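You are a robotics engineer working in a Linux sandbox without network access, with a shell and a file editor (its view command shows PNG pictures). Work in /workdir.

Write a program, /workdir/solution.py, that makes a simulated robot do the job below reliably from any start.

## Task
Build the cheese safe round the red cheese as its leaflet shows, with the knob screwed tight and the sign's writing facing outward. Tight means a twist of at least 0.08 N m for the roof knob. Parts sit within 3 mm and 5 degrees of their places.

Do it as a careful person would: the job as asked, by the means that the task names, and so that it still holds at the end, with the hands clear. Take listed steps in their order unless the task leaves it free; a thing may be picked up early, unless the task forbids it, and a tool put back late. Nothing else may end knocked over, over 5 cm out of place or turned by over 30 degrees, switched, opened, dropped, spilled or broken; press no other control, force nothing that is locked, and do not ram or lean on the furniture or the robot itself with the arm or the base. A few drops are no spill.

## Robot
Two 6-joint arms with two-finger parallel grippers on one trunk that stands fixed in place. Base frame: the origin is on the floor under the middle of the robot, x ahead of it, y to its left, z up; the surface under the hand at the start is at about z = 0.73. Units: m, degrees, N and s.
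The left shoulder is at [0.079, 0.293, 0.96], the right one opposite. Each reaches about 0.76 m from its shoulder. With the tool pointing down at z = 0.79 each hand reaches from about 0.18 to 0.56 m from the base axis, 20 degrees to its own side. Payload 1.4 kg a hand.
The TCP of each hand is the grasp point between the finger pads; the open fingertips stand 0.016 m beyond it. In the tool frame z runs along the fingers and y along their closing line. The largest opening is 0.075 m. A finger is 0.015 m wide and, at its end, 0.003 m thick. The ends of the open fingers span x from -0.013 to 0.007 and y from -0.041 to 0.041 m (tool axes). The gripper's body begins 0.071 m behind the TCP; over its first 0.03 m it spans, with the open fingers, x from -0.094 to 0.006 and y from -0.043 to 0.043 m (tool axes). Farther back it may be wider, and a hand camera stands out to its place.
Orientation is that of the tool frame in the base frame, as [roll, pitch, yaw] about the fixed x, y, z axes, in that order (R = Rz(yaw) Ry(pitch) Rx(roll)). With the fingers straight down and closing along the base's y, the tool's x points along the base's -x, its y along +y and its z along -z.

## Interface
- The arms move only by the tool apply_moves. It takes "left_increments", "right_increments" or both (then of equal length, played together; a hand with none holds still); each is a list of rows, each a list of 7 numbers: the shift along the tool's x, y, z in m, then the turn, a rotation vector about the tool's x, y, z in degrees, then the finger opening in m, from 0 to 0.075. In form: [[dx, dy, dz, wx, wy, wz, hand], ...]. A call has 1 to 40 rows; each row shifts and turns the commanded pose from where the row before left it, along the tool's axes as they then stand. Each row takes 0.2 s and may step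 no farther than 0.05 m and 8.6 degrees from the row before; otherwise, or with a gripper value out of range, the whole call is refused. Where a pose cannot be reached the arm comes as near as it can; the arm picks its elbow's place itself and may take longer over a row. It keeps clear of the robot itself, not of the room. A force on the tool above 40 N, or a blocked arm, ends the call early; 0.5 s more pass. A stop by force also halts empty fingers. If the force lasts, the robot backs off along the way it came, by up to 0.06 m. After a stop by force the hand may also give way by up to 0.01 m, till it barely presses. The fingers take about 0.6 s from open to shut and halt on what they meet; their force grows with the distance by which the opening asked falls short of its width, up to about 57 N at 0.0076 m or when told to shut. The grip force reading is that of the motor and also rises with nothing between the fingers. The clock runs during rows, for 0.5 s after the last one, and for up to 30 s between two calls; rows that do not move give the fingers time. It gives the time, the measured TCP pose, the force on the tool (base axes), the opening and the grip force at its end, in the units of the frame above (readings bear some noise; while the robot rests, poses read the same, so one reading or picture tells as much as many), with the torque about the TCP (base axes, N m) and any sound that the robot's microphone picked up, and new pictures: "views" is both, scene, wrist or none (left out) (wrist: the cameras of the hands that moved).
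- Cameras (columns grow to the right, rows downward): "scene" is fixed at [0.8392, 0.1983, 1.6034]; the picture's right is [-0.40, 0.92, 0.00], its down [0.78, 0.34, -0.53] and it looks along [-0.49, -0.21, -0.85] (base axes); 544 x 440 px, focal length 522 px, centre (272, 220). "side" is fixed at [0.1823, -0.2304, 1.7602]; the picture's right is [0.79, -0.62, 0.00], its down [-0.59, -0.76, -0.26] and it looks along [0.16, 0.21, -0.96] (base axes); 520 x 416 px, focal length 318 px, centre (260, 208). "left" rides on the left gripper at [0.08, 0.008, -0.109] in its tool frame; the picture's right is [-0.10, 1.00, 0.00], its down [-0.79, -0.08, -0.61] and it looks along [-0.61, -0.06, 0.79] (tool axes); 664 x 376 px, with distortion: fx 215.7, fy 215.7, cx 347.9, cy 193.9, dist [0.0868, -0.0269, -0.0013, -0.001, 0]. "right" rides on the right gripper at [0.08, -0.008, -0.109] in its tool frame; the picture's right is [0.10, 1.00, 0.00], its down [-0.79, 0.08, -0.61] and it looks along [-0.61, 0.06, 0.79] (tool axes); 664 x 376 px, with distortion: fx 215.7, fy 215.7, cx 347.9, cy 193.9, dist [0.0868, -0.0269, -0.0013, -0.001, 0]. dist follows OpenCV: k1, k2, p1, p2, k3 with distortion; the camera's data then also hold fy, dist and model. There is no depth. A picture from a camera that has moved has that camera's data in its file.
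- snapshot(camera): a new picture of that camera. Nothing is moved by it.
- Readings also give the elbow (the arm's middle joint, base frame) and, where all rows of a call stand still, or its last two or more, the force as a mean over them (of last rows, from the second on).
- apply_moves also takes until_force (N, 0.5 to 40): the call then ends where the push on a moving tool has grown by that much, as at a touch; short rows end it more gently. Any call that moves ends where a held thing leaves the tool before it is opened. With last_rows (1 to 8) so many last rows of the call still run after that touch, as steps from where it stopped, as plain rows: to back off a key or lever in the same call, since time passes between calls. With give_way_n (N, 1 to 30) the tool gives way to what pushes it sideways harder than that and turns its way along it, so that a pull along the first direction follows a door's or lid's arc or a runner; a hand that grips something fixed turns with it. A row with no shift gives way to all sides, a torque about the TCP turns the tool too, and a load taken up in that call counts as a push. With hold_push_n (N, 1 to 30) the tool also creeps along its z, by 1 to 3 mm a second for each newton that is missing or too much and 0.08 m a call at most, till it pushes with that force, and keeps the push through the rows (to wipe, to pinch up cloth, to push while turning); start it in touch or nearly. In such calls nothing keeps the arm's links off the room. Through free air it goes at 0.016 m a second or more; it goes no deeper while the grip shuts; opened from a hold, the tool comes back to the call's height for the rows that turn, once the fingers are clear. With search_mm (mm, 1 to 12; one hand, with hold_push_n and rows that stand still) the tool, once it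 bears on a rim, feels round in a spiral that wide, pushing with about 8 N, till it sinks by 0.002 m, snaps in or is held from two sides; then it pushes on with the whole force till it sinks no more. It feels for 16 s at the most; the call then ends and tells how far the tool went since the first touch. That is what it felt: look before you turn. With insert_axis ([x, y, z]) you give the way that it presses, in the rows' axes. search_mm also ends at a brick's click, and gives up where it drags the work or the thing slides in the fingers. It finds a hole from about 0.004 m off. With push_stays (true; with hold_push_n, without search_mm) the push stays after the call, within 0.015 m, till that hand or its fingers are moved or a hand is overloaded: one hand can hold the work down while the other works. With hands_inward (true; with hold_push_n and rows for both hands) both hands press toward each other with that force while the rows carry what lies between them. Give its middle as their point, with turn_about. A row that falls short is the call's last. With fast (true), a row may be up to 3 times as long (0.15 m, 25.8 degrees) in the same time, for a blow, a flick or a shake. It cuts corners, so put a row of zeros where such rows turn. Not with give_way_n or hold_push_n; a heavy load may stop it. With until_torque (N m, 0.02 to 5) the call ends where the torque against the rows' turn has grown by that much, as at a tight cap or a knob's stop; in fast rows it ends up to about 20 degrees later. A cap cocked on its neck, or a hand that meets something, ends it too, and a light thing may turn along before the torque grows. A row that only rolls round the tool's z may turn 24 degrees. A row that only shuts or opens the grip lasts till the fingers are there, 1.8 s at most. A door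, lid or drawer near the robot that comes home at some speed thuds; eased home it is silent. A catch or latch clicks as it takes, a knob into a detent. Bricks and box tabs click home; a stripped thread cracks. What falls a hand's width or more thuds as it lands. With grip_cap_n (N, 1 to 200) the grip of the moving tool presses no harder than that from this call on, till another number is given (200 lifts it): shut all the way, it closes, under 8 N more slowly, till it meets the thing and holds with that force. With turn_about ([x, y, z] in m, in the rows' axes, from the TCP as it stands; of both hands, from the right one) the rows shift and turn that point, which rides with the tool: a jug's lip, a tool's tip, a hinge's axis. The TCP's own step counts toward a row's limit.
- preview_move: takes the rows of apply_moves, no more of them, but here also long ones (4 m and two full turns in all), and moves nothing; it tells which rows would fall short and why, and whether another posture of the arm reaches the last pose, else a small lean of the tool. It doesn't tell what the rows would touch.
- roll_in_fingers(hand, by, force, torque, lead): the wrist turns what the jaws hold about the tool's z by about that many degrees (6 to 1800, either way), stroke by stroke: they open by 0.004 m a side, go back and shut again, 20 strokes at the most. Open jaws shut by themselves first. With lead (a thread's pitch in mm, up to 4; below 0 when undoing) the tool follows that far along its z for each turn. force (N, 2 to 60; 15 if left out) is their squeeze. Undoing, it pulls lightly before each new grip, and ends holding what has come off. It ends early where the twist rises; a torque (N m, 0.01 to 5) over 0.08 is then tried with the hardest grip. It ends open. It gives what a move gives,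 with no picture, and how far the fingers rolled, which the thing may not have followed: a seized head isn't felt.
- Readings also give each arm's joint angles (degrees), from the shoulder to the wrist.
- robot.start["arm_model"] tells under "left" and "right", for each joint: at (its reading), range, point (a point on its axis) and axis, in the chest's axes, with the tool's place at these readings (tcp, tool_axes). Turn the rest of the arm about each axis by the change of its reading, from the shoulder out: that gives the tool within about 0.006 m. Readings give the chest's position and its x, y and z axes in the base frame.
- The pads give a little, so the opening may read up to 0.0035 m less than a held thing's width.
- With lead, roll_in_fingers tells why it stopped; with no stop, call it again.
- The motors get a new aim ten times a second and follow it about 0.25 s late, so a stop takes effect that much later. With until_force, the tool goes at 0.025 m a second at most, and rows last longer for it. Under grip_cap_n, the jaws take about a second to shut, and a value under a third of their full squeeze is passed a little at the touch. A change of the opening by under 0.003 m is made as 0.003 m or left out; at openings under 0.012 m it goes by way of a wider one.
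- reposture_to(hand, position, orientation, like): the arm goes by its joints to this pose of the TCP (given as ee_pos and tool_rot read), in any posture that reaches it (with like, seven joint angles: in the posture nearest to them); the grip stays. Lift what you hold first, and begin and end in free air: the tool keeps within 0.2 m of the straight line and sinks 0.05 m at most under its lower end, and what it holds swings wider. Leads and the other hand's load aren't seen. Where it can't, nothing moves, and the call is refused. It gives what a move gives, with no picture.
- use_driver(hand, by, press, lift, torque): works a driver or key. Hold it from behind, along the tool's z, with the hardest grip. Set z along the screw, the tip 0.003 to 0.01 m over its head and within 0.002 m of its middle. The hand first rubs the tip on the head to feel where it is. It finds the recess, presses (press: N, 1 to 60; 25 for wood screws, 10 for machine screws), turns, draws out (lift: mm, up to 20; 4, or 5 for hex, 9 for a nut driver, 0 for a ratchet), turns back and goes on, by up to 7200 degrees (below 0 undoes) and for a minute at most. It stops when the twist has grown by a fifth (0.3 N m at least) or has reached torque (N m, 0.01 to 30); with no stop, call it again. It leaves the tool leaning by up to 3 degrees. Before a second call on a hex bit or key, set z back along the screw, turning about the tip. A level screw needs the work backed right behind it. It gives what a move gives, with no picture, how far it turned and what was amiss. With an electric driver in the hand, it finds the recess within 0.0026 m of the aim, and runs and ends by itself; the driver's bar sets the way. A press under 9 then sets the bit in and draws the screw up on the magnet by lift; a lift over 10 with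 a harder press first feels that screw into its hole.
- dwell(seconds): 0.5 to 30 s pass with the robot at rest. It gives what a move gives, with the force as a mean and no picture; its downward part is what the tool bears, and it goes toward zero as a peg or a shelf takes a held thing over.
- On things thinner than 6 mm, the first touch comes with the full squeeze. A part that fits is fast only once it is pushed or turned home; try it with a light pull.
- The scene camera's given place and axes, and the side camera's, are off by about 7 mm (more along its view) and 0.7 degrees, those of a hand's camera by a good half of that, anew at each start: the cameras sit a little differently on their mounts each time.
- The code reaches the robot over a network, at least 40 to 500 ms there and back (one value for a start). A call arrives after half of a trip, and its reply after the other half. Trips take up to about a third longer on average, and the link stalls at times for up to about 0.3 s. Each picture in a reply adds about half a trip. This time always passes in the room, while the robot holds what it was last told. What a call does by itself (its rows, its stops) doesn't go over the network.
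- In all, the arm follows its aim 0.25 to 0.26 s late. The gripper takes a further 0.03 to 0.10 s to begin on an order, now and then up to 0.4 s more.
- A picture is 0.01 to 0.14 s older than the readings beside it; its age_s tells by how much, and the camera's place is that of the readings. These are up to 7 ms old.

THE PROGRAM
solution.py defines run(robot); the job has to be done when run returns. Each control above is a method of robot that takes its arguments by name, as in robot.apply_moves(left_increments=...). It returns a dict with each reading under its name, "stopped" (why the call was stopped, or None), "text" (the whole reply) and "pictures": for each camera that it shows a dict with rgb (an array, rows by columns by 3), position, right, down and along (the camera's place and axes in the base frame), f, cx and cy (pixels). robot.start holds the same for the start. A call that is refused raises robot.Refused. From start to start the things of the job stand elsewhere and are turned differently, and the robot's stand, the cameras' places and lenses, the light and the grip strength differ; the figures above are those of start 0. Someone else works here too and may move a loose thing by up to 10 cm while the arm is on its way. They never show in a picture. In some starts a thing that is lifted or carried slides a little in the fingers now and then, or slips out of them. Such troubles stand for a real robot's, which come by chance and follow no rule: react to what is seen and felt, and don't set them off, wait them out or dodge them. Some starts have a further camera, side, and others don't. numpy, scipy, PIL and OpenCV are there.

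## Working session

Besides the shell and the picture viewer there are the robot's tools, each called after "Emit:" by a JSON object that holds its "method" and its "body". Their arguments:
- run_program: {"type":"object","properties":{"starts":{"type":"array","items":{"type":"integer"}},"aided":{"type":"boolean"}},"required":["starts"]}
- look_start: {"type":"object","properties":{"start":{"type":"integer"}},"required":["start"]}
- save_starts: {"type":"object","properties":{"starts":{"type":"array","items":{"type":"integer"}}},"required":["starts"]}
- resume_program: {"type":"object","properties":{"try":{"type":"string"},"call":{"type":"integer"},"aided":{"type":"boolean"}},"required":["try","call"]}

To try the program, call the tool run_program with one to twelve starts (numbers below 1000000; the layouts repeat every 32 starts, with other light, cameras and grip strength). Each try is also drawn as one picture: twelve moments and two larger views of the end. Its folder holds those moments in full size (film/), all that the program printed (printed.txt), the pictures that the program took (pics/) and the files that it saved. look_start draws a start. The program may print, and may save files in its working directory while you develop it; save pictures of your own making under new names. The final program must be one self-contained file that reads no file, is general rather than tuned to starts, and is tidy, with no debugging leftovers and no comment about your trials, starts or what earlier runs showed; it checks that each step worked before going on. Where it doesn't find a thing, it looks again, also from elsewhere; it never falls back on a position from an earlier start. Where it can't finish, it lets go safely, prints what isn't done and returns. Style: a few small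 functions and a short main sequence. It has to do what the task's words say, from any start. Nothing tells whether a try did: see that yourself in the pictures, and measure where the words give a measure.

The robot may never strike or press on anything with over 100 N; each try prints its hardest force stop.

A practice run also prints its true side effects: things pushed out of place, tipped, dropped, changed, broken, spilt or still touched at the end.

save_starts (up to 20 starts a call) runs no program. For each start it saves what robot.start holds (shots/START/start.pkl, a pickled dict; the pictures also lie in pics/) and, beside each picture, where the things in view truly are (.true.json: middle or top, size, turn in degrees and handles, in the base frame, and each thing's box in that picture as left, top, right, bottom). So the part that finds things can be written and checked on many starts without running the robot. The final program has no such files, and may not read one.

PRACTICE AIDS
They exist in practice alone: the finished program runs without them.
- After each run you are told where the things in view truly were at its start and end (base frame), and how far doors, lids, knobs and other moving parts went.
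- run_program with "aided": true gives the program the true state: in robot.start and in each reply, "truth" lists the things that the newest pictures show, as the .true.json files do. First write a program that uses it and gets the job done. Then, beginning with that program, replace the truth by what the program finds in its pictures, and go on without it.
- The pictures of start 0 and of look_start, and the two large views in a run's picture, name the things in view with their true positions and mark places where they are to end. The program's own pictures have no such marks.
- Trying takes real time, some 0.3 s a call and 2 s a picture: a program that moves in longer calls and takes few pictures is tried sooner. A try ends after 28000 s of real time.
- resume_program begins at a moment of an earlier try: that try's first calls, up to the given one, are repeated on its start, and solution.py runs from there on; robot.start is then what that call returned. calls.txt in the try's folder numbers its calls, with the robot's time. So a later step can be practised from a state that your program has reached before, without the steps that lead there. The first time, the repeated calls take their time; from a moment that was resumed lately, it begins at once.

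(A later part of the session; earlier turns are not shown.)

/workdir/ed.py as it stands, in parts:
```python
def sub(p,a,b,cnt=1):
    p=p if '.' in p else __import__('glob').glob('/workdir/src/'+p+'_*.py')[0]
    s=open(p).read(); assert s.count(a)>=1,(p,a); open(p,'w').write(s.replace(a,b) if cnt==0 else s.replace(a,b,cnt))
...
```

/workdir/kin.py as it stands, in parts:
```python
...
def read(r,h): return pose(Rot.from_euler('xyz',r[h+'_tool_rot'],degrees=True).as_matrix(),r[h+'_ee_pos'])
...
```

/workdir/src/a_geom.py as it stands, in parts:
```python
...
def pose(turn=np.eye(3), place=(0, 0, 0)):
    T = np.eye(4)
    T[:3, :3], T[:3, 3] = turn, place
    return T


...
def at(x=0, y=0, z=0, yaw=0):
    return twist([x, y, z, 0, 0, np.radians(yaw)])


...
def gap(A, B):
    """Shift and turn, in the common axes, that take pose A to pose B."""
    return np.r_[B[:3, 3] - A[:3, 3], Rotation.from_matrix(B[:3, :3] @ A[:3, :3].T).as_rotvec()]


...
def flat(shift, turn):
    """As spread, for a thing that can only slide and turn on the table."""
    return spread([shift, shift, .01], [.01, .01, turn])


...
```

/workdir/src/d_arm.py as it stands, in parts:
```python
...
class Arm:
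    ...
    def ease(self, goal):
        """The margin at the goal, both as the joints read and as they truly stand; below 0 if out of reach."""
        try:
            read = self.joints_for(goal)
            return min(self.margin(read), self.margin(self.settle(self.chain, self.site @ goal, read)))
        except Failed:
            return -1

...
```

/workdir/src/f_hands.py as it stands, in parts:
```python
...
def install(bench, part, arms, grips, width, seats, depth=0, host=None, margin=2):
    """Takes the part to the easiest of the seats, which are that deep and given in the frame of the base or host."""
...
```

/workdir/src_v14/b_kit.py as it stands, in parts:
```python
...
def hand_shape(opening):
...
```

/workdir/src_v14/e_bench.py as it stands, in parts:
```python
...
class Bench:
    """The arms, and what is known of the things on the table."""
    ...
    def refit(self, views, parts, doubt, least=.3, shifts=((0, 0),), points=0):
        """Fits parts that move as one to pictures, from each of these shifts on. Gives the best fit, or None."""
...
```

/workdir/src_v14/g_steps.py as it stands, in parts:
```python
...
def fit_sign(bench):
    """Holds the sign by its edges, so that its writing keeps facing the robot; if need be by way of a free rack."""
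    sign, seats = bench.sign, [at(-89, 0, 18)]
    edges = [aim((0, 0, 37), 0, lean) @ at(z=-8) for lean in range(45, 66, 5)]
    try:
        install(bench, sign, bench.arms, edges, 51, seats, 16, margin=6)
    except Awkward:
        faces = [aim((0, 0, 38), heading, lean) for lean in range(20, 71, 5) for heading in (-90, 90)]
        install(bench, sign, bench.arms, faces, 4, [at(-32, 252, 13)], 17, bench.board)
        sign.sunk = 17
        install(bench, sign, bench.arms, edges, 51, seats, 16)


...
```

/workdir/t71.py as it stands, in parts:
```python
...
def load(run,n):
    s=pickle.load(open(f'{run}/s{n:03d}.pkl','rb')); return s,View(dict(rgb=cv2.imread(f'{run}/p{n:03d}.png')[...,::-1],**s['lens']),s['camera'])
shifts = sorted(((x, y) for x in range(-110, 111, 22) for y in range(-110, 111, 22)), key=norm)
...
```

```bash
cd /workdir; cat src/c_vision.py src/dev.py t71.py t72.py build.sh
```

```text
# ---------------------------------------------------------------- pictures

def tint(rgb):
    """Redness, yellowness and brightness, as logarithms."""
    red, green, blue = np.moveaxis(np.log(rgb + 12), -1, 0)
    return np.stack([red - green, green - blue, (red + green + blue) / 3], -1)


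class View:
    """A hand camera's picture, with the camera's pose in the board frame."""

    def __init__(self, picture, camera):
        self.rgb, self.camera = np.asarray(picture['rgb'], np.float32), camera
        self.f, self.lens = picture['f'], picture['dist']
        self.centre = np.array([picture['cx'], picture['cy']]) - .4

    def project(self, points):
        x, y = np.moveaxis(points[..., :2] / np.maximum(points[..., 2:], .1), -1, 0)
        k1, k2, p1, p2 = self.lens[:4]
        r = np.minimum(x * x + y * y, 3)
        gain = 1 + k1 * r + k2 * r * r + 2 * p1 * y + 2 * p2 * x
        return np.stack([x * gain + p2 * r, y * gain + p1 * r], -1) * self.f + self.centre

    def pixels(self, points):
        return self.project(apply(inv(self.camera), points))

    def rays(self, pixels):
        ways = np.concatenate([(pixels - self.centre) / self.f, np.ones_like(pixels[..., :1])], -1)
        for _ in range(8):
            ways[..., :2] += (pixels - self.project(ways)) / self.f * .9
        return unit(ways) @ self.camera[:3, :3].T

    def shows(self, pixels):
        size = np.array(self.rgb.shape[1::-1])
        return ((pixels > 3) & (pixels < size - 4)).all(-1) & (norm(pixels - self.centre, axis=-1) < 1.6 * self.f)


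def sample(image, pixels):
    return cv2.remap(image, pixels.astype(np.float32), None, cv2.INTER_LINEAR, borderMode=cv2.BORDER_REPLICATE)


def edge_points(view, solids, T, spacing):
    """Points and directions, in the board frame, along the outlines and creases that face the camera."""
    eye = apply(inv(T), view.camera[:3, 3])
    ends = []
    for solid in solids:
        a, b, f, g = solid.edges.T
        front = solid.normals @ eye > solid.offsets
        seen = (front[f] != front[g]) | (front[f] & solid.creased & ((solid.normals[f] * solid.normals[g]).sum(1) < .6))
        ends.append(np.hstack([solid.corners[a[seen]], solid.corners[b[seen]]]))
    a, b = np.hsplit(np.vstack(ends), 2)
    lengths = np.minimum(norm(b - a, axis=1) / norm((a + b) / 2 - eye, axis=1) * view.f / spacing, 60)
    marks = np.arange(.5, lengths.sum())
    i = np.searchsorted(np.cumsum(lengths), marks)
    share = (np.cumsum(lengths)[i] - marks) / lengths[i]
    return apply(T, a[i] + share[:, None] * (b - a)[i]), unit(b - a)[i] @ T[:3, :3].T


class Edges:
    """The clearly visible edge points of the tracked shapes, and the picture's edges across each of them."""

    def __init__(self, view, tracked, others, spacing):
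        points, ways = map(np.vstack, zip(*[edge_points(view, *shape, spacing) for shape in tracked]))
        keep = view.shows(view.pixels(points))
        points, ways = points[keep], ways[keep]
        pixels, eye = view.pixels(points), view.camera[:3, 3]
        along, far = view.pixels(points + ways * .1) - pixels, norm(points - eye, axis=1)
        across = unit(along) @ [[0, 1], [-1, 0]]
        probes = pixels + np.array([-2.2, -.4, .4, 2.2])[:, None, None] * across
        depth, which, normal, colour = [a.reshape(4, len(points), *a.shape[1:])
                                        for a in cast(tracked + others, eye, view.rays(probes.reshape(-1, 2)))]
        steps = norm(np.diff(tint(colour), axis=0), axis=-1)
        same = (abs(np.diff(normal, axis=0)).sum(-1) < .6) & (abs(np.diff(colour, axis=0)).sum(-1) < 25)
        same |= steps < .2 * steps[1]
        grazing = 1 / np.clip(3 * abs((normal[1:3] * unit(points - eye)).sum(-1)), .4, 1)
        own = (abs(depth[1:3] - far) < 4 * grazing) & (which[1:3] < len(tracked))
        bare = (depth.min(0) > .93 * far) & (depth[1:3] > far - 3 * grazing).all(0)
        keep = same[0] & ~same[1] & same[2] & own.any(0) & bare & (norm(along, axis=1) > .025 * view.f / far)
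        self.view, self.points, self.pixels, self.across = view, points[keep], pixels[keep], across[keep]
        self.contrast = (tint(colour[3]) - tint(colour[0]))[keep]
        self.slack = ([.1, .14, .35] + .35 * abs(self.contrast) + .08 * abs(self.contrast[:, :1])) \
            * np.where((which >= 0).all(0)[keep, None], 1, [3, 3, 2.5])

    def shifts(self, move):
        return ((self.view.pixels(apply(move, self.points)) - self.pixels) * self.across).sum(1)

    def scan(self, reach):
        """Where brightness or colour steps lie within reach (pixels), and how like the expected step each one is."""
        offsets = np.arange(-reach - 3, reach + 3.1, .5)
        line = self.pixels[:, None] + offsets[:, None] * self.across[:, None]
        along = (self.across @ [[0, 1], [-1, 0]])[:, None]
        rgb = gaussian_filter1d(sum(sample(self.view.rgb, line + k * along) for k in (-1, 0, 1)) / 3, 1.2, axis=1)
        contrast = tint(rgb[:, 9:-1]) - tint(rgb[:, 1:-9])
        like = np.exp(-.5 * (((contrast - self.contrast[:, None]) / self.slack[:, None]) ** 2).sum(-1))
        steep = norm(rgb[:, 5:-3] - rgb[:, 3:-5], axis=-1)
        before, here, after = steep[:, :-2], steep[:, 1:-1], steep[:, 2:]
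        peak = np.clip(.25 * (before - after) / np.minimum(before - 2 * here + after, -1e-6), -.5, .5)
        score = (here >= before) * (here > after) * like * here ** 2 / (here ** 2 + 36) * self.view.shows(line[:, 5:-5])
        return offsets[5:-5] + .12 * np.sign(contrast[..., 2]) + peak, score


def nearest_edges(found, score, expected, width):
    """For each point, how far the likeliest edge lies from where it is expected, and its weight."""
    weights = score * np.exp(-.5 * ((found - expected[:, None]) / width) ** 2)
    best = np.arange(len(weights)), weights.argmax(1)
    return found[best] - expected, weights[best]


def likeliest_step(J, score, reach):
    """The step, in standard deviations, at which most points meet a likely edge."""
    def merit(steps, stage):
        width = max(reach / 5 * .7 ** stage, .8)
        soft = np.minimum(gaussian_filter1d(score, 2 * width, axis=1, mode='constant') * 5 * width, 1)
        columns = np.clip(np.rint((steps @ J.T + reach + .5) * 2).astype(int), 0, soft.shape[1] - 1)
        return soft[np.arange(len(J)), columns].mean(1) - .003 * (steps ** 2).sum(1)
    return best_of(merit, J.shape[1], 5, 1200)


def best_of(score, size, stages, count):
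    """Maximises score(steps, stage) by drawing ever closer round the best steps."""
    draw = np.random.default_rng(0)
    best, middle, shape = np.zeros(size), np.zeros(size), np.eye(size)
    for stage in range(stages):
        steps = np.vstack([best, middle + draw.standard_normal((count, size)) @ shape.T])
        top = steps[np.argsort(-score(steps, stage))[:40]]
        best, middle = top[0], (top[0] + top.mean(0)) / 2
        shape = np.linalg.cholesky(np.atleast_2d(np.cov(top.T)) * 1.4 + 1e-6 * np.eye(size))
    return best


class Fit:
    """Moves the tracked shapes, by a twist in the given frame, till their edges lie on those in the pictures.

    doubt is the twist's covariance, or its six standard deviations. Gives the twist, the move in the
    board frame, the information that the pictures hold on the twist, the count of edge points, their mean
    match (0 to 1) and its sum, the support.
    """

    def __init__(self, views, tracked, others, frame, doubt, spacing=4):
        root = np.diag(doubt) if np.ndim(doubt) == 1 else np.linalg.cholesky(doubt)
        back = inv(frame)
        x, self.match, self.count, self.information = np.zeros(6), 0, 0, np.zeros((6, 6))

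        def move(x):
            return frame @ twist(root @ x) @ back
        for stage, widths in enumerate(((3, 2.5, 2), (2, 1.5, 1.2, 1), (1, 1, 1))):
            shapes, undo = [(solids, move(x) @ T) for solids, T in tracked], inv(move(x))
            edges = [e for e in (Edges(view, shapes, others, spacing) for view in views) if len(e.points) >= 10]
            if not edges:
                self.match = 0
                break
            J = slope(lambda y: np.concatenate([e.shifts(move(y) @ undo) for e in edges]), x, [1e-3] * 6)
            reach = int(np.clip(2.5 * np.percentile(norm(J, axis=1), 80), 4, (30, 6, 4)[stage]))
            found, score = map(np.vstack, zip(*[e.scan(reach) for e in edges]))
            step = likeliest_step(J, score, reach) if stage == 0 and reach > 4 else np.zeros(6)
            for width in widths:
                miss, weights = nearest_edges(found, score, J @ step, width)
                self.match, self.count = np.minimum(weights / .4, 1).mean(), len(weights)
                weights = 2 * weights / (1 + (2 * miss / width) ** 2)
                H = J.T @ (weights[:, None] * J)
                step = step + np.linalg.solve(H + np.eye(6), J.T @ (weights * miss) - x - step)
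            x = x + step
            self.information = inv(root).T @ H @ inv(root)
        self.twist, self.move, self.support = root @ x, move(x), self.match * self.count

# ======== development harness ========
import time as _time, pickle as _pickle, os as _os
np.set_printoptions(precision=2, suppress=True, linewidth=200)
_LOG = open('dev.log', 'w'); _N = [0]; _T0 = _time.time(); _CALL = [0]; TRUTH = {}
def log(*a):
    print('[%d]' % _CALL[0], *a, file=_LOG); _LOG.flush()
def show(x): return np.r_[x[:3], np.degrees(x[3:])]
_fit_init = Fit.__init__
def _weights(view, shapes, others):
    E = Edges(view, shapes, others, 3)
    return E.pixels.astype(np.float32), nearest_edges(*E.scan(4), np.zeros(len(E.points)), 1)[1].astype(np.float32)
def _fit(self, views, tracked, others, frame, doubt, *a, **k):
    _fit_init(self, views, tracked, others, frame, doubt, *a, **k)
    import sys
    view = views[0]
    who = sys._getframe(1).f_code.co_name
    fr = sys._getframe(1)
    if who == '<listcomp>': fr = sys._getframe(2); who = fr.f_code.co_name
    p = fr.f_locals.get('part') or (fr.f_locals.get('parts') or [None])[0]; who += ':' + p.name if p is not None else ''
    if who.startswith('follow'): _FOL.append('%.2f/%d' % (self.match, self.count))
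    if who.startswith(('follow', 'search')) or len(fr.f_locals.get('shifts', ())) > 1: return
    log('   fit', getattr(view, 'n', -1), who, 'm %.2f n %d' % (self.match, self.count), show(self.twist))
    if hasattr(view, 'n') and DRAW:
        try:
            view.marks.append((who, *_weights(view, [(s, self.move @ T) for s, T in tracked], others)))
            _pickle.dump(view.marks, open('m%03d.pkl' % view.n, 'wb'))
        except Exception as e: pass
Fit.__init__ = _fit
_FOL = []
DRAW = True; _TR = []
_picture = Arm.picture; _B = []
Arm.force = property(lambda a: np.array(a.reply[a.side + '_contact_force']))
def _pic(arm):
    self = _B[-1]; view = _picture(arm); _N[0] += 1; view.n = _N[0]; view.marks = []
    if DRAW:
        cv2.imwrite('p%03d.png' % view.n, view.rgb[..., ::-1].astype(np.uint8))
        _pickle.dump(dict(lens=dict(f=view.f, dist=view.lens, cx=view.centre[0] + .4, cy=view.centre[1] + .4), side=arm.side, camera=view.camera, parts=[(p.name, p.pose, p.landmark, p.grip) for p in self.parts], hands=[(a.width, a.tool()) for a in self.arms], errors=arm.errors, doubt=arm.doubt, q=arm.q), open('s%03d.pkl' % view.n, 'wb'))
    log('picture', view.n, arm.side); _TR.append((view.n, [(t['name'], np.array(t['centre']) * 1000 - TRUTH.get('o', 0), t.get('yaw'), t.get('tilt')) for t in TRUTH.get('now', []) if 'centre' in t]))
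    return view
Arm.picture = _pic
class _Robot:
    def __init__(s, r): s._r = r; s.start = r.start; s.Refused = r.Refused; s.note(r.start)
    def note(s, r):
        if 'truth' in r:
            TRUTH['now'] = r['truth']
            for t in r['truth']:
                if t['name'] in ('roof knob', 'cheese dish', 'waxed cheese truckle'): TRUTH[t['name']] = t
            for t in r['truth']:
                if 'board' in t['name'] and 'o' not in TRUTH: TRUTH['o'] = np.array(t['centre']) * [1000, 1000, 0] + [45, -12, 730]
    def __getattr__(s, name):
        f = getattr(s._r, name)
        def g(**k):
            r = f(**k); _CALL[0] += 1; s.note(r)
            if name != 'snapshot' and 'text' in r:
                extra = [l for l in r['text'].split('\n') if not l.startswith(('time_s', 'left_', 'right_', 'chest', 'left joints allow', 'right joints allow', 'pictures', 'truth'))]
                if extra or r.get('stopped'): log('   !!', name, r.get('stopped'), [e for e in extra if e != r.get('stopped')])
            return r
        return g
def truth(name):
    return [(np.round(np.array(t['centre']) * 1000 - TRUTH.get('o', 0)).tolist(), t['yaw'], t['tilt']) for t in TRUTH.get('now', []) + [TRUTH[k] for k in ('roof knob', 'cheese dish', 'waxed cheese truckle') if k in TRUTH] if {'cheese': 'truckle', 'roof': 'safe roof'}.get(name, name) in t['name']]
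_play = Arm.play
def _p(self, commands, **o):
    try: _play(self, commands, **o)
    except Stopped: log('   !! stopped at', self.tool()[:3, 3], 'F', self.force); raise
    log(self.side, len(commands), 'rows', o or '', 'tool', self.tool()[:3, 3], 'lag', (self.reading - self.command)[:3, 3], 'F', self.force, 'w %.1f' % self.width, 't', self.reply['time_s'])
    _REC.append((self.side, self.q, self.settle(self.chain, self.command, self.q), self.force, self.reply[self.side + '_moment'], _CALL[0], self.errors, self.width, self.reply[self.side + '_grip_force']))
_REC = []
Arm.play = _p
_follow = Bench.follow
def _fol(self, views, arm, **k):
    part = arm.held; before = part.pose; _FOL.clear(); _follow(self, views, arm, **k); m = max(float(f[:4]) for f in _FOL)
    log('   follow', views[0].n, part.name, 'm %.2f' % m, show(gap(before, part.pose)), off(part), *_FOL)
    for view in views: mark(self, view, part)
    return m
Bench.follow = _fol
def mark(self, view, part):
    if not DRAW: return
    try:
        view.marks.append((part.name, *_weights(view, [(part.solids, part.pose)], self.all_but(part)))); _pickle.dump(view.marks, open('m%03d.pkl' % view.n, 'wb'))
    except Exception: pass
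def off(part):
    c = np.vstack([s.corners for s in part.solids]); c = apply(part.pose, (c.min(0) + c.max(0)) / 2)
    t = truth(part.name)
    if not t: return ''
    t = min(t, key=lambda t: norm(t[0] - c))
    return 'true-believed %s yaw %s tilt %s' % ((t[0] - c).round(1), t[1], t[2])
def told(part, T):
    was, part.pose = part.pose, T; r = (T[:3, 3], tilt(T), off(part)); part.pose = was
    return r
def _run(robot):
    import sys, types
    m = types.ModuleType('<run_path>'); m.__dict__.update(globals()); sys.modules['<run_path>'] = m
    first, last = OPT.get('first'), OPT.get('last')
    if OPT.get('resume'):
        bench, o, _CALL[0] = _pickle.load(open(OPT['resume'], 'rb')); TRUTH['o'] = o; TRUTH['fixed'] = True
        bench.robot = robot
        for a in bench.arms: a.robot = robot; a.in_step = getattr(a, 'in_step', True)
        for p, f in zip(bench.parts, Bench(_Start(OPT['resume'])).parts): p.__dict__.update({k: v for k, v in f.__dict__.items() if k not in ('pose', 'landmark', 'grip', 'width', 'source') or k not in p.__dict__})
    elif OPT.get('fresh'):
        bench = Bench(_Start(0))
        for a in bench.arms: a.robot = robot; a.take(robot.start); a.command, a.in_step = a.reading, False
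    else: bench = Bench(robot)
    _B.append(bench)
    for name, step, *details in OPT.get('steps') or STEPS:
        if first and name != first: continue
        first = None
        log('=====', name, 'call', _CALL[0], 'real %.0f' % (_time.time() - _T0))
        bench.robot = bench.left.robot = bench.right.robot = None
        _pickle.dump((bench, TRUTH.get('o'), _CALL[0]), open('ck_%s.pkl' % name.replace(' ', '_'), 'wb'))
        bench.robot = bench.left.robot = bench.right.robot = robot
        if name == last: break
        if not attempt(bench, step, *details): log('Failed', name); break
    if not last: log('===== clear'); clear_hands(bench)
def run(robot):
    try: _run(_Robot(robot))
    except Exception:
        import traceback; log(traceback.format_exc()); print(traceback.format_exc()[-600:])
    _pickle.dump(_REC, open('rec.pkl', 'wb')); _pickle.dump(_TR, open('truth.pkl', 'wb'))
    log('===== end real %.0f s cpu %.0f' % (_time.time() - _T0, _time.process_time()))

class _Start:
    def __init__(s, _): s.start = _pickle.load(open('/workdir/shots/0/start.pkl', 'rb'))
import sys,pickle,types,os,glob,cv2,numpy as np,time
src=''.join(open(f).read() for f in sorted(glob.glob('/workdir/src/[a-h]_*.py')))
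G={'log':lambda *a:None,'__name__':'x'}; exec(src,G); globals().update({k:v for k,v in G.items() if k[0]!='_'})
np.set_printoptions(precision=1,suppress=True,linewidth=200)
class S: start=pickle.load(open('/workdir/shots/0/start.pkl','rb'))
def load(run,n):
    s=pickle.load(open(f'{run}/s{n:03d}.pkl','rb')); return s,View(dict(rgb=cv2.imread(f'{run}/p{n:03d}.png')[...,::-1],**s['lens']),s['camera'])
shifts = sorted(((x, y) for x in range(-110, 111, 22) for y in range(-110, 111, 22)), key=norm)
def test(run,n,m):
    s,a=load(run,n); _,b=load(run,m); out=[]
    for vs in ([a],[a,b]):
        bench=Bench(S)
        for p,(nm,T,lm,g) in zip(bench.parts,s['parts']): p.pose,p.landmark=T,lm
        bench.hands=lambda:[(hand_shape(round(w,1)),T) for w,T in s['hands']]
        c=bench.base.pose[:2,3]; bench.safe=[p for p in bench.parts[1:] if p.pose is not None and (p.landmark or p is bench.base or p.pose[2,3]>30) and p.name!="sign" and norm(p.pose[:2,3]-c)<100]
        T0=bench.base.pose; t=time.time()
        f=bench.refit(vs,bench.safe,flat(6,4),.5,shifts[:25],200*len(vs)); g=gap(T0,bench.base.pose)
        out.append('%s %s'%(f and 'm%.2f n%d'%(f.match,f.count),np.r_[g[:2],np.degrees(g[5])]))
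    print(run[-12:],n,m,len(bench.safe),' | '.join(out),'%.0fs'%(time.time()-t),flush=True)
run='runs/054_start156'
for n,m in ((142,141),(130,129),(126,129),(144,141),(98,99),(92,91)): test(run,n,m)
import sys,pickle,types,glob,numpy as np
src=''.join(open(f).read() for f in sorted(glob.glob('/workdir/src/[a-h]_*.py')))
m=types.ModuleType('<run_path>'); m.log=lambda *a:None; exec(src,m.__dict__); sys.modules['<run_path>']=m
globals().update({k:v for k,v in m.__dict__.items() if k[0]!='_'})
for run in ('054_start156','052_start1148','047_start1052','052_start1144','047_start1048','052_start1152'):
    bench=pickle.load(open(f'runs/{run}/ck_sign.pkl','rb'))[0]
    print(run)
    for arm in bench.arms:
        out=[]
        for lean in (40,45,50,55):
            g=aim((0,0,37),0,lean)@at(z=-8); T=bench.base.pose@at(-89,0,18)@g; R=at(-32,252,13)@g
            out.append('%d: ease %.0f/%.0f room %.1f rack %.0f'%(lean,arm.ease(T),arm.ease(raised(T,39)),bench.room(arm,T,71,[bench.sign]),min(arm.ease(R),arm.ease(raised(R,40)))))
        print('  ',arm.side[0],' | '.join(out))
#!/bin/bash
# usage: build.sh [experiment file | final]
cd /workdir
if [ "$1" = final ]; then cat src/[a-h]_*.py | grep -v '^ *log(' > solution.py
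else cat src/[a-h]_*.py $1 src/dev.py > solution.py; fi
python3 -m py_compile solution.py && wc -l solution.py
```

```bash
cd /workdir; export OMP_NUM_THREADS=1; cat > t73.py <<'EOF'
exec(open('t71.py').read().split("def test(")[0])
def test(run,n,m):
    s,a=load(run,n); _,b=load(run,m); out=[]
    for doubt,sh in ((flat(1,.5),[(0,0)]),(flat(2,1),[(0,0)]),(flat(6,2),shifts[:9]),(flat(6,4),shifts[:9])):
        bench=Bench(S)
        for p,(nm,T,lm,g) in zip(bench.parts,s['parts']): p.pose,p.landmark=T,lm
        bench.hands=lambda:[(hand_shape(round(w,1)),T) for w,T in s['hands']]
        c=bench.base.pose[:2,3]; bench.safe=[p for p in bench.parts[1:] if p.pose is not None and (p.landmark or p is bench.base or p.pose[2,3]>30) and p.name!="sign" and norm(p.pose[:2,3]-c)<100]
        T0=bench.base.pose; t=time.time()
        f=bench.refit([a,b],bench.safe,doubt,.1,sh,0); g=gap(T0,bench.base.pose)
        out.append('%s %s'%(f and 'm%.2f n%d s%.0f'%(f.match,f.count,f.support),np.r_[g[:2],np.degrees(g[5])]))
    print(run[-12:],n,m,len(bench.safe),'yaw0 %.1f'%np.degrees(gap(at(),T0)[5]),' | '.join(out),flush=True)
run='runs/054_start156'
for n,m in ((142,141),(130,129),(126,129),(144,141),(98,99),(92,91)): test(run,n,m)
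EOF
python3 t73.py; grep -n "base \[" runs/054_start156/dev.log | cut -c1-200; grep -n "picture 14[0-5]" runs/054_start156/dev.log
```

```text
054_start156 142 141 13 yaw0 -0.5 m0.65 n1228 s795 [0.6 1.6 0.1] | m0.65 n1233 s798 [0.6 1.6 0.1] | m0.65 n1232 s799 [0.6 1.6 0.1] | m0.65 n1231 s798 [0.6 1.6 0.1]
054_start156 130 129 13 yaw0 -0.4 m0.67 n1100 s739 [-0.5  1.2 -0.1] | m0.67 n1098 s737 [-0.5  1.3 -0.1] | m0.67 n1102 s738 [-0.6  1.2 -0.2] | m0.67 n1102 s738 [-0.6  1.2 -0.2]
054_start156 126 129 13 yaw0 -0.7 m0.65 n1462 s949 [-0.7  1.1  0.1] | m0.65 n1462 s950 [-0.7  1.2  0.1] | m0.65 n1460 s953 [-0.6  1.4  0.1] | m0.65 n1457 s952 [-0.6  1.4  0.1]
054_start156 144 141 13 yaw0 -4.4 m0.51 n1252 s635 [-0.5 -0.8  0.1] | m0.50 n1252 s631 [-0.6 -0.9  0.1] | m0.61 n1266 s777 [-1.3  0.4  4.1] | m0.61 n1273 s774 [-1.3  0.5  4.1]
054_start156 98 99 12 yaw0 -0.1 m0.71 n1065 s760 [ 0.4 -1.3 -0.1] | m0.71 n1065 s760 [ 0.4 -1.3 -0.1] | m0.72 n1064 s761 [ 0.4 -1.3 -0.1] | m0.72 n1064 s761 [ 0.4 -1.3 -0.1]
054_start156 92 91 11 yaw0 -0.4 m0.65 n1324 s866 [-0.4 -0.5 -0.1] | m0.65 n1318 s863 [-0.4 -0.5 -0.1] | m0.65 n1318 s862 [-0.4 -0.5 -0.1] | m0.65 n1318 s863 [-0.4 -0.5 -0.1]
1587:[691] base [ 1.82 -0.24  0.02  0.   -0.02 -4.37] [([-10.0, 0.0, 24.0], -90.0, 0)]
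1536:[665] picture 140 left
1540:[666] picture 141 right
1585:[691] picture 142 left
1589:[692] picture 143 left
1599:[696] picture 144 left
1606:[699] picture 145 left
```

```bash
cd /workdir; export OMP_NUM_THREADS=1; python3 t72.py; cat ed.py; cat sm.sh; cat x6.py; grep -n "=====" runs/054_start156/dev.log | tail -5
```

```text
054_start156
   l 40: ease 11/17 room -2.1 rack 39 | 45: ease 8/9 room 4.4 rack 34 | 50: ease 6/6 room 8.8 rack 30 | 55: ease 5/5 room 9.5 rack 27
   r 40: ease 15/20 room -2.1 rack 44 | 45: ease 12/13 room 4.4 rack 49 | 50: ease 10/10 room 8.8 rack 46 | 55: ease 9/9 room 9.5 rack 41
052_start1148
   l 40: ease 11/18 room -2.2 rack 39 | 45: ease 8/10 room 4.3 rack 34 | 50: ease 5/6 room 8.6 rack 30 | 55: ease 4/5 room 9.3 rack 27
   r 40: ease 16/20 room -2.2 rack 44 | 45: ease 12/13 room 4.3 rack 50 | 50: ease 10/10 room 8.6 rack 46 | 55: ease 9/9 room 9.3 rack 41
047_start1052
   l 40: ease 11/18 room -2.0 rack 39 | 45: ease 8/10 room 4.5 rack 34 | 50: ease 6/7 room 8.8 rack 30 | 55: ease 5/6 room 9.4 rack 27
   r 40: ease 16/20 room -2.0 rack 44 | 45: ease 13/14 room 4.5 rack 49 | 50: ease 10/11 room 8.8 rack 46 | 55: ease 10/10 room 9.4 rack 41
052_start1144
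   l 40: ease 20/23 room -2.8 rack 40 | 45: ease 17/17 room 3.7 rack 36 | 50: ease 15/15 room 8.8 rack 32 | 55: ease 14/15 room 9.2 rack 28
   r 40: ease 14/18 room -2.8 rack 42 | 45: ease 11/12 room 3.7 rack 48 | 50: ease 8/9 room 8.8 rack 44 | 55: ease 8/8 room 9.2 rack 40
047_start1048
   l 40: ease 19/22 room -1.9 rack 40 | 45: ease 16/17 room 4.6 rack 36 | 50: ease 14/14 room 8.5 rack 32 | 55: ease 13/13 room 9.3 rack 28
   r 40: ease 14/18 room -1.9 rack 42 | 45: ease 11/12 room 4.6 rack 48 | 50: ease 9/9 room 8.5 rack 44 | 55: ease 9/8 room 9.3 rack 40
052_start1152
   l 40: ease 37/39 room -1.6 rack 41 | 45: ease 34/34 room 4.9 rack 36 | 50: ease 32/32 room 8.7 rack 32 | 55: ease 32/31 room 9.4 rack 28
   r 40: ease 32/36 room -1.6 rack -1 | 45: ease 29/30 room 4.9 rack -1 | 50: ease 27/28 room 8.7 rack -1 | 55: ease 26/27 room 9.4 rack -1
def sub(p,a,b,cnt=1):
    p=p if '.' in p else __import__('glob').glob('/workdir/src/'+p+'_*.py')[0]
    s=open(p).read(); assert s.count(a)>=1,(p,a); open(p,'w').write(s.replace(a,b) if cnt==0 else s.replace(a,b,cnt))
def between(p,a,b,new):
    p=p if '.' in p else __import__('glob').glob('/workdir/src/'+p+'_*.py')[0]
    s=open(p).read(); i=s.index(a); j=s.index(b,i) if b else len(s); open(p,'w').write(s[:i]+new+s[j:])
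#!/bin/bash
# sm.sh run : one line per step
d=$(ls -d /workdir/runs/$1 /workdir/runs/$1* 2>/dev/null | head -1)
python3 - $d <<'P'
import sys,re
out='';hops=0
def r(s): return re.sub(r' +',' ',re.sub(r'(\.\d)\d+',r'\1',s)).replace('true-believed','tb').replace('[ ','[')
for l in open(sys.argv[1]+'/dev.log'):
    m=re.match(r'\[(\d+)\] (.*)',l)
    if not m: continue
    c,t=m[1],m[2].strip()
    if t.startswith('hop '): hops+=1; continue
    if hops and t.startswith(('pressed','settled','trouble','=====')): out+=' h%d'%hops; hops=0
    if t.startswith('rim '): out+=' R'+t[4:]; continue
    if t.startswith('tried '): out+=' '+'%.0f'%float(t.split()[1]); continue
    if t.startswith('twist '): out+=' %.0f'%(100*float(t.split()[1])); continue
    if t.startswith('====='): out+='\n%s@%s'%(t[6:].split(' call')[0],c)
    elif t.startswith('pressed'): out+=' p%s'%r(t).split('[')[1].split()[2]
    elif t.startswith('settled'):
        v=r(t); g=v.split('[')[1].split(']')[0].split(); out+=' s%s(%s)'%(v.split()[2],' '.join(g[:3]))+(' tb'+v.split('tb ')[1].split(' yaw')[0]+'t'+v.split()[-1] if 'tb ' in v else '')
    elif t.startswith('trouble'): out+=' !!@%s %s;'%(c,t[8:60])
    elif t.startswith('stroke stop'): out+=' STOP'+r(t)[11:45]
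    elif t.startswith('stroke knob'): out+=' k'+r(t).split('[')[1].split(']')[0].split()[2]
    elif t.startswith('stroke'): out+=' '+r(t).split('[')[2].split(']')[0].split()[-1].replace('0.','.')
    elif t.startswith('travel') and 'spare 0.0' not in t: out+=' T'+t.split()[3]
    elif t.startswith('follow') and abs(float(r(t).split('[')[1].split()[2]))>2.5: out+=' F%s:%s'%(t.split()[1],r(t).split('[')[1].split()[2])
print(out[1:])
P
OPT = dict(last='cheese')
1056:[421] ===== screwing call 421 real 1530
1300:[563] ===== sign call 563 real 2184
1790:[772] ===== writing outward call 772 real 3031
1796:[773] ===== clear
1801:[775] ===== end real 3048 s cpu 221
```

```bash
cd /workdir; export OMP_NUM_THREADS=1; python3 - <<'EOF'
from ed import *
sub('g',"""    try:
        install(bench, sign, bench.arms, edges, 51, seats, 16, margin=6)""","""    arms = sorted(bench.arms, key=lambda arm: -min(arm.ease(bench.base.pose @ seats[0] @ edges[1]), 12))
    try:
        install(bench, sign, arms, edges, 51, seats, 16, margin=6)""")
sub('g',"        install(bench, sign, bench.arms, edges, 51, seats, 16)\n","        install(bench, sign, arms, edges, 51, seats, 16)\n")
EOF
echo "OPT=dict(resume='/workdir/runs/054_start156/ck_sign.pkl', first='sign')" > x20.py; ./build.sh x20.py
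```

```text
1648 solution.py
```

Emit:
{"method": "resume_program", "body": {"try": "054_start156", "call": 563, "aided": true}}

```text
start 156: the program ran to its end; ended at 1293 s after 66 calls; force stops 0; side effects: none; picture: runs/056_start156/film.png
truly, at the start (base frame, m): corner post middle [0.505, 0.185, 0.802], turned -90.0 degrees; corner post middle [0.505, 0.127, 0.802], turned 0.0 degrees; corner post middle [0.505, 0.069, 0.802], turned -90.0 degrees; corner post middle [0.505, 0.011, 0.802], turned -180.0 degrees; fly screen middle [0.265, 0.13, 0.79], turned -90.0 degrees; fly screen middle [0.311, 0.13, 0.79], turned -90.0 degrees; fly screen middle [0.357, 0.13, 0.79], turned -90.0 degrees; fly screen middle [0.403, 0.13, 0.79], turned -90.0 degrees; cheese dish middle [0.29, -0.275, 0.75], turned -90.0 degrees; waxed cheese truckle middle [0.306, -0.469, 0.751], turned -1.0 degrees; cheese safe roof middle [0.465, -0.34, 0.763], turned -90.0 degrees; slate sign middle [0.26, -0.005, 0.765], turned -90.0 degrees; roof knob middle [0.246, -0.192, 0.755], turned 78.0 degrees; cheese safe base middle [0.425, -0.122, 0.754], turned -90.0 degrees; green work board middle [0.39, -0.11, 0.745], turned -90.0 degrees; cheese safe leaflet middle [0.707, -0.161, 0.863], turned -99.0 degrees
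truly, at the end (base frame, m): corner post middle [0.498, -0.061, 0.808], turned -180.0 degrees; corner post middle [0.373, -0.184, 0.808], turned 0.0 degrees; corner post middle [0.374, -0.06, 0.808], turned -90.0 degrees; corner post middle [0.497, -0.185, 0.808], turned 90.0 degrees; fly screen middle [0.373, -0.121, 0.811], turned -91.0 degrees; fly screen middle [0.436, -0.06, 0.811], turned -1.0 degrees; fly screen middle [0.434, -0.184, 0.811], turned -1.0 degrees; fly screen middle [0.497, -0.123, 0.811], turned -91.0 degrees; cheese dish middle [0.436, -0.123, 0.774], turned -92.0 degrees; waxed cheese truckle middle [0.436, -0.122, 0.789], turned -4.0 degrees; cheese safe roof middle [0.435, -0.122, 0.871], turned -91.0 degrees; slate sign middle [0.347, -0.121, 0.771], turned -90.0 degrees; roof knob middle [0.435, -0.122, 0.886], turned 68.0 degrees; green work board middle [0.39, -0.11, 0.745], turned -90.0 degrees; cheese safe base middle [0.425, -0.122, 0.754], turned -90.0 degrees
```

```bash
cd /workdir; ./sm.sh 056_start156; grep -n "grip sign\|!!" runs/056_start156/dev.log | cut -c1-220; ./build.sh final; python3 unused.py; awk 'length>120' solution.py; grep -n "log(" solution.py; head -60 solution.py
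```

```text
sign@563 0 R0.8 -0 s0.6(0.4 0.4 0.1) tb[0.2 0.9 -0.2]t0
writing outward@626
clear@627
end real 1235 s cpu 25@629
2:[563] grip sign
3:[563] grip sign left [ 0.  0. 38.] lean 50 head -90 -90 merit 25
69:[592] grip sign right [-6.  0. 42.] lean 50 head 1 -0 merit 23
1501 solution.py
undefined set()
unused {None, '__init__', '_'}
unused attrs set()
[(28, 'find_board'), (28, 'best_grip'), (26, '__init__'), (24, 'play'), (24, '__init__'), (22, 'try_round'), (22, 'screw_knob'), (22, 'cast'), (21, 'pick'), (21, '__init__'), (20, 'stroke'), (20, 'patches')]
264:    red, green, blue = np.moveaxis(np.log(rgb + 12), -1, 0)
"""Builds the cheese safe: dish, cheese, posts, screens, roof, knob and sign, in the leaflet's order.

Lengths are in mm. The board frame has its origin on the table under the middle of the base's ring,
x away from the robot and z up. The hand cameras are located by fitting the edges of a model of the
kit to their pictures, and every fit also refines a model of that arm's errors.
"""
from contextlib import suppress
from functools import lru_cache
from itertools import accumulate, pairwise, product

import cv2
import numpy as np
from numpy.linalg import inv, norm
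from scipy.ndimage import gaussian_filter1d
from scipy.spatial.transform import Rotation


class Failed(Exception):
    """A step could not be done."""


class Stopped(Failed):
    """The robot ended a move early."""


class Awkward(Failed):
    """No grip takes a part from where it lies to where it is wanted."""


# ---------------------------------------------------------------- poses

DOWN = np.array([0, 0, -1.])


def pose(turn=np.eye(3), place=(0, 0, 0)):
    T = np.eye(4)
    T[:3, :3], T[:3, 3] = turn, place
    return T


def twist(x):
    return pose(cv2.Rodrigues(np.array(x[3:], float))[0], x[:3])


def untwist(T):
    return np.r_[T[:3, 3], Rotation.from_matrix(T[:3, :3]).as_rotvec()]


def at(x=0, y=0, z=0, yaw=0):
    return twist([x, y, z, 0, 0, np.radians(yaw)])


def aim(place, heading=0, lean=0):
    """Tool pose with the fingers leaning from straight down toward the heading."""
    return at(*place, heading) @ tipped(180 - lean)


def gap(A, B):
    """Shift and turn, in the common axes, that take pose A to pose B."""
    return np.r_[B[:3, 3] - A[:3, 3], Rotation.from_matrix(B[:3, :3] @ A[:3, :3].T).as_rotvec()]
```

```bash
cd /workdir; cp solution.py final_v4.py; rm -rf src_v15; cp -r src src_v15
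```

```text
(no output)
```

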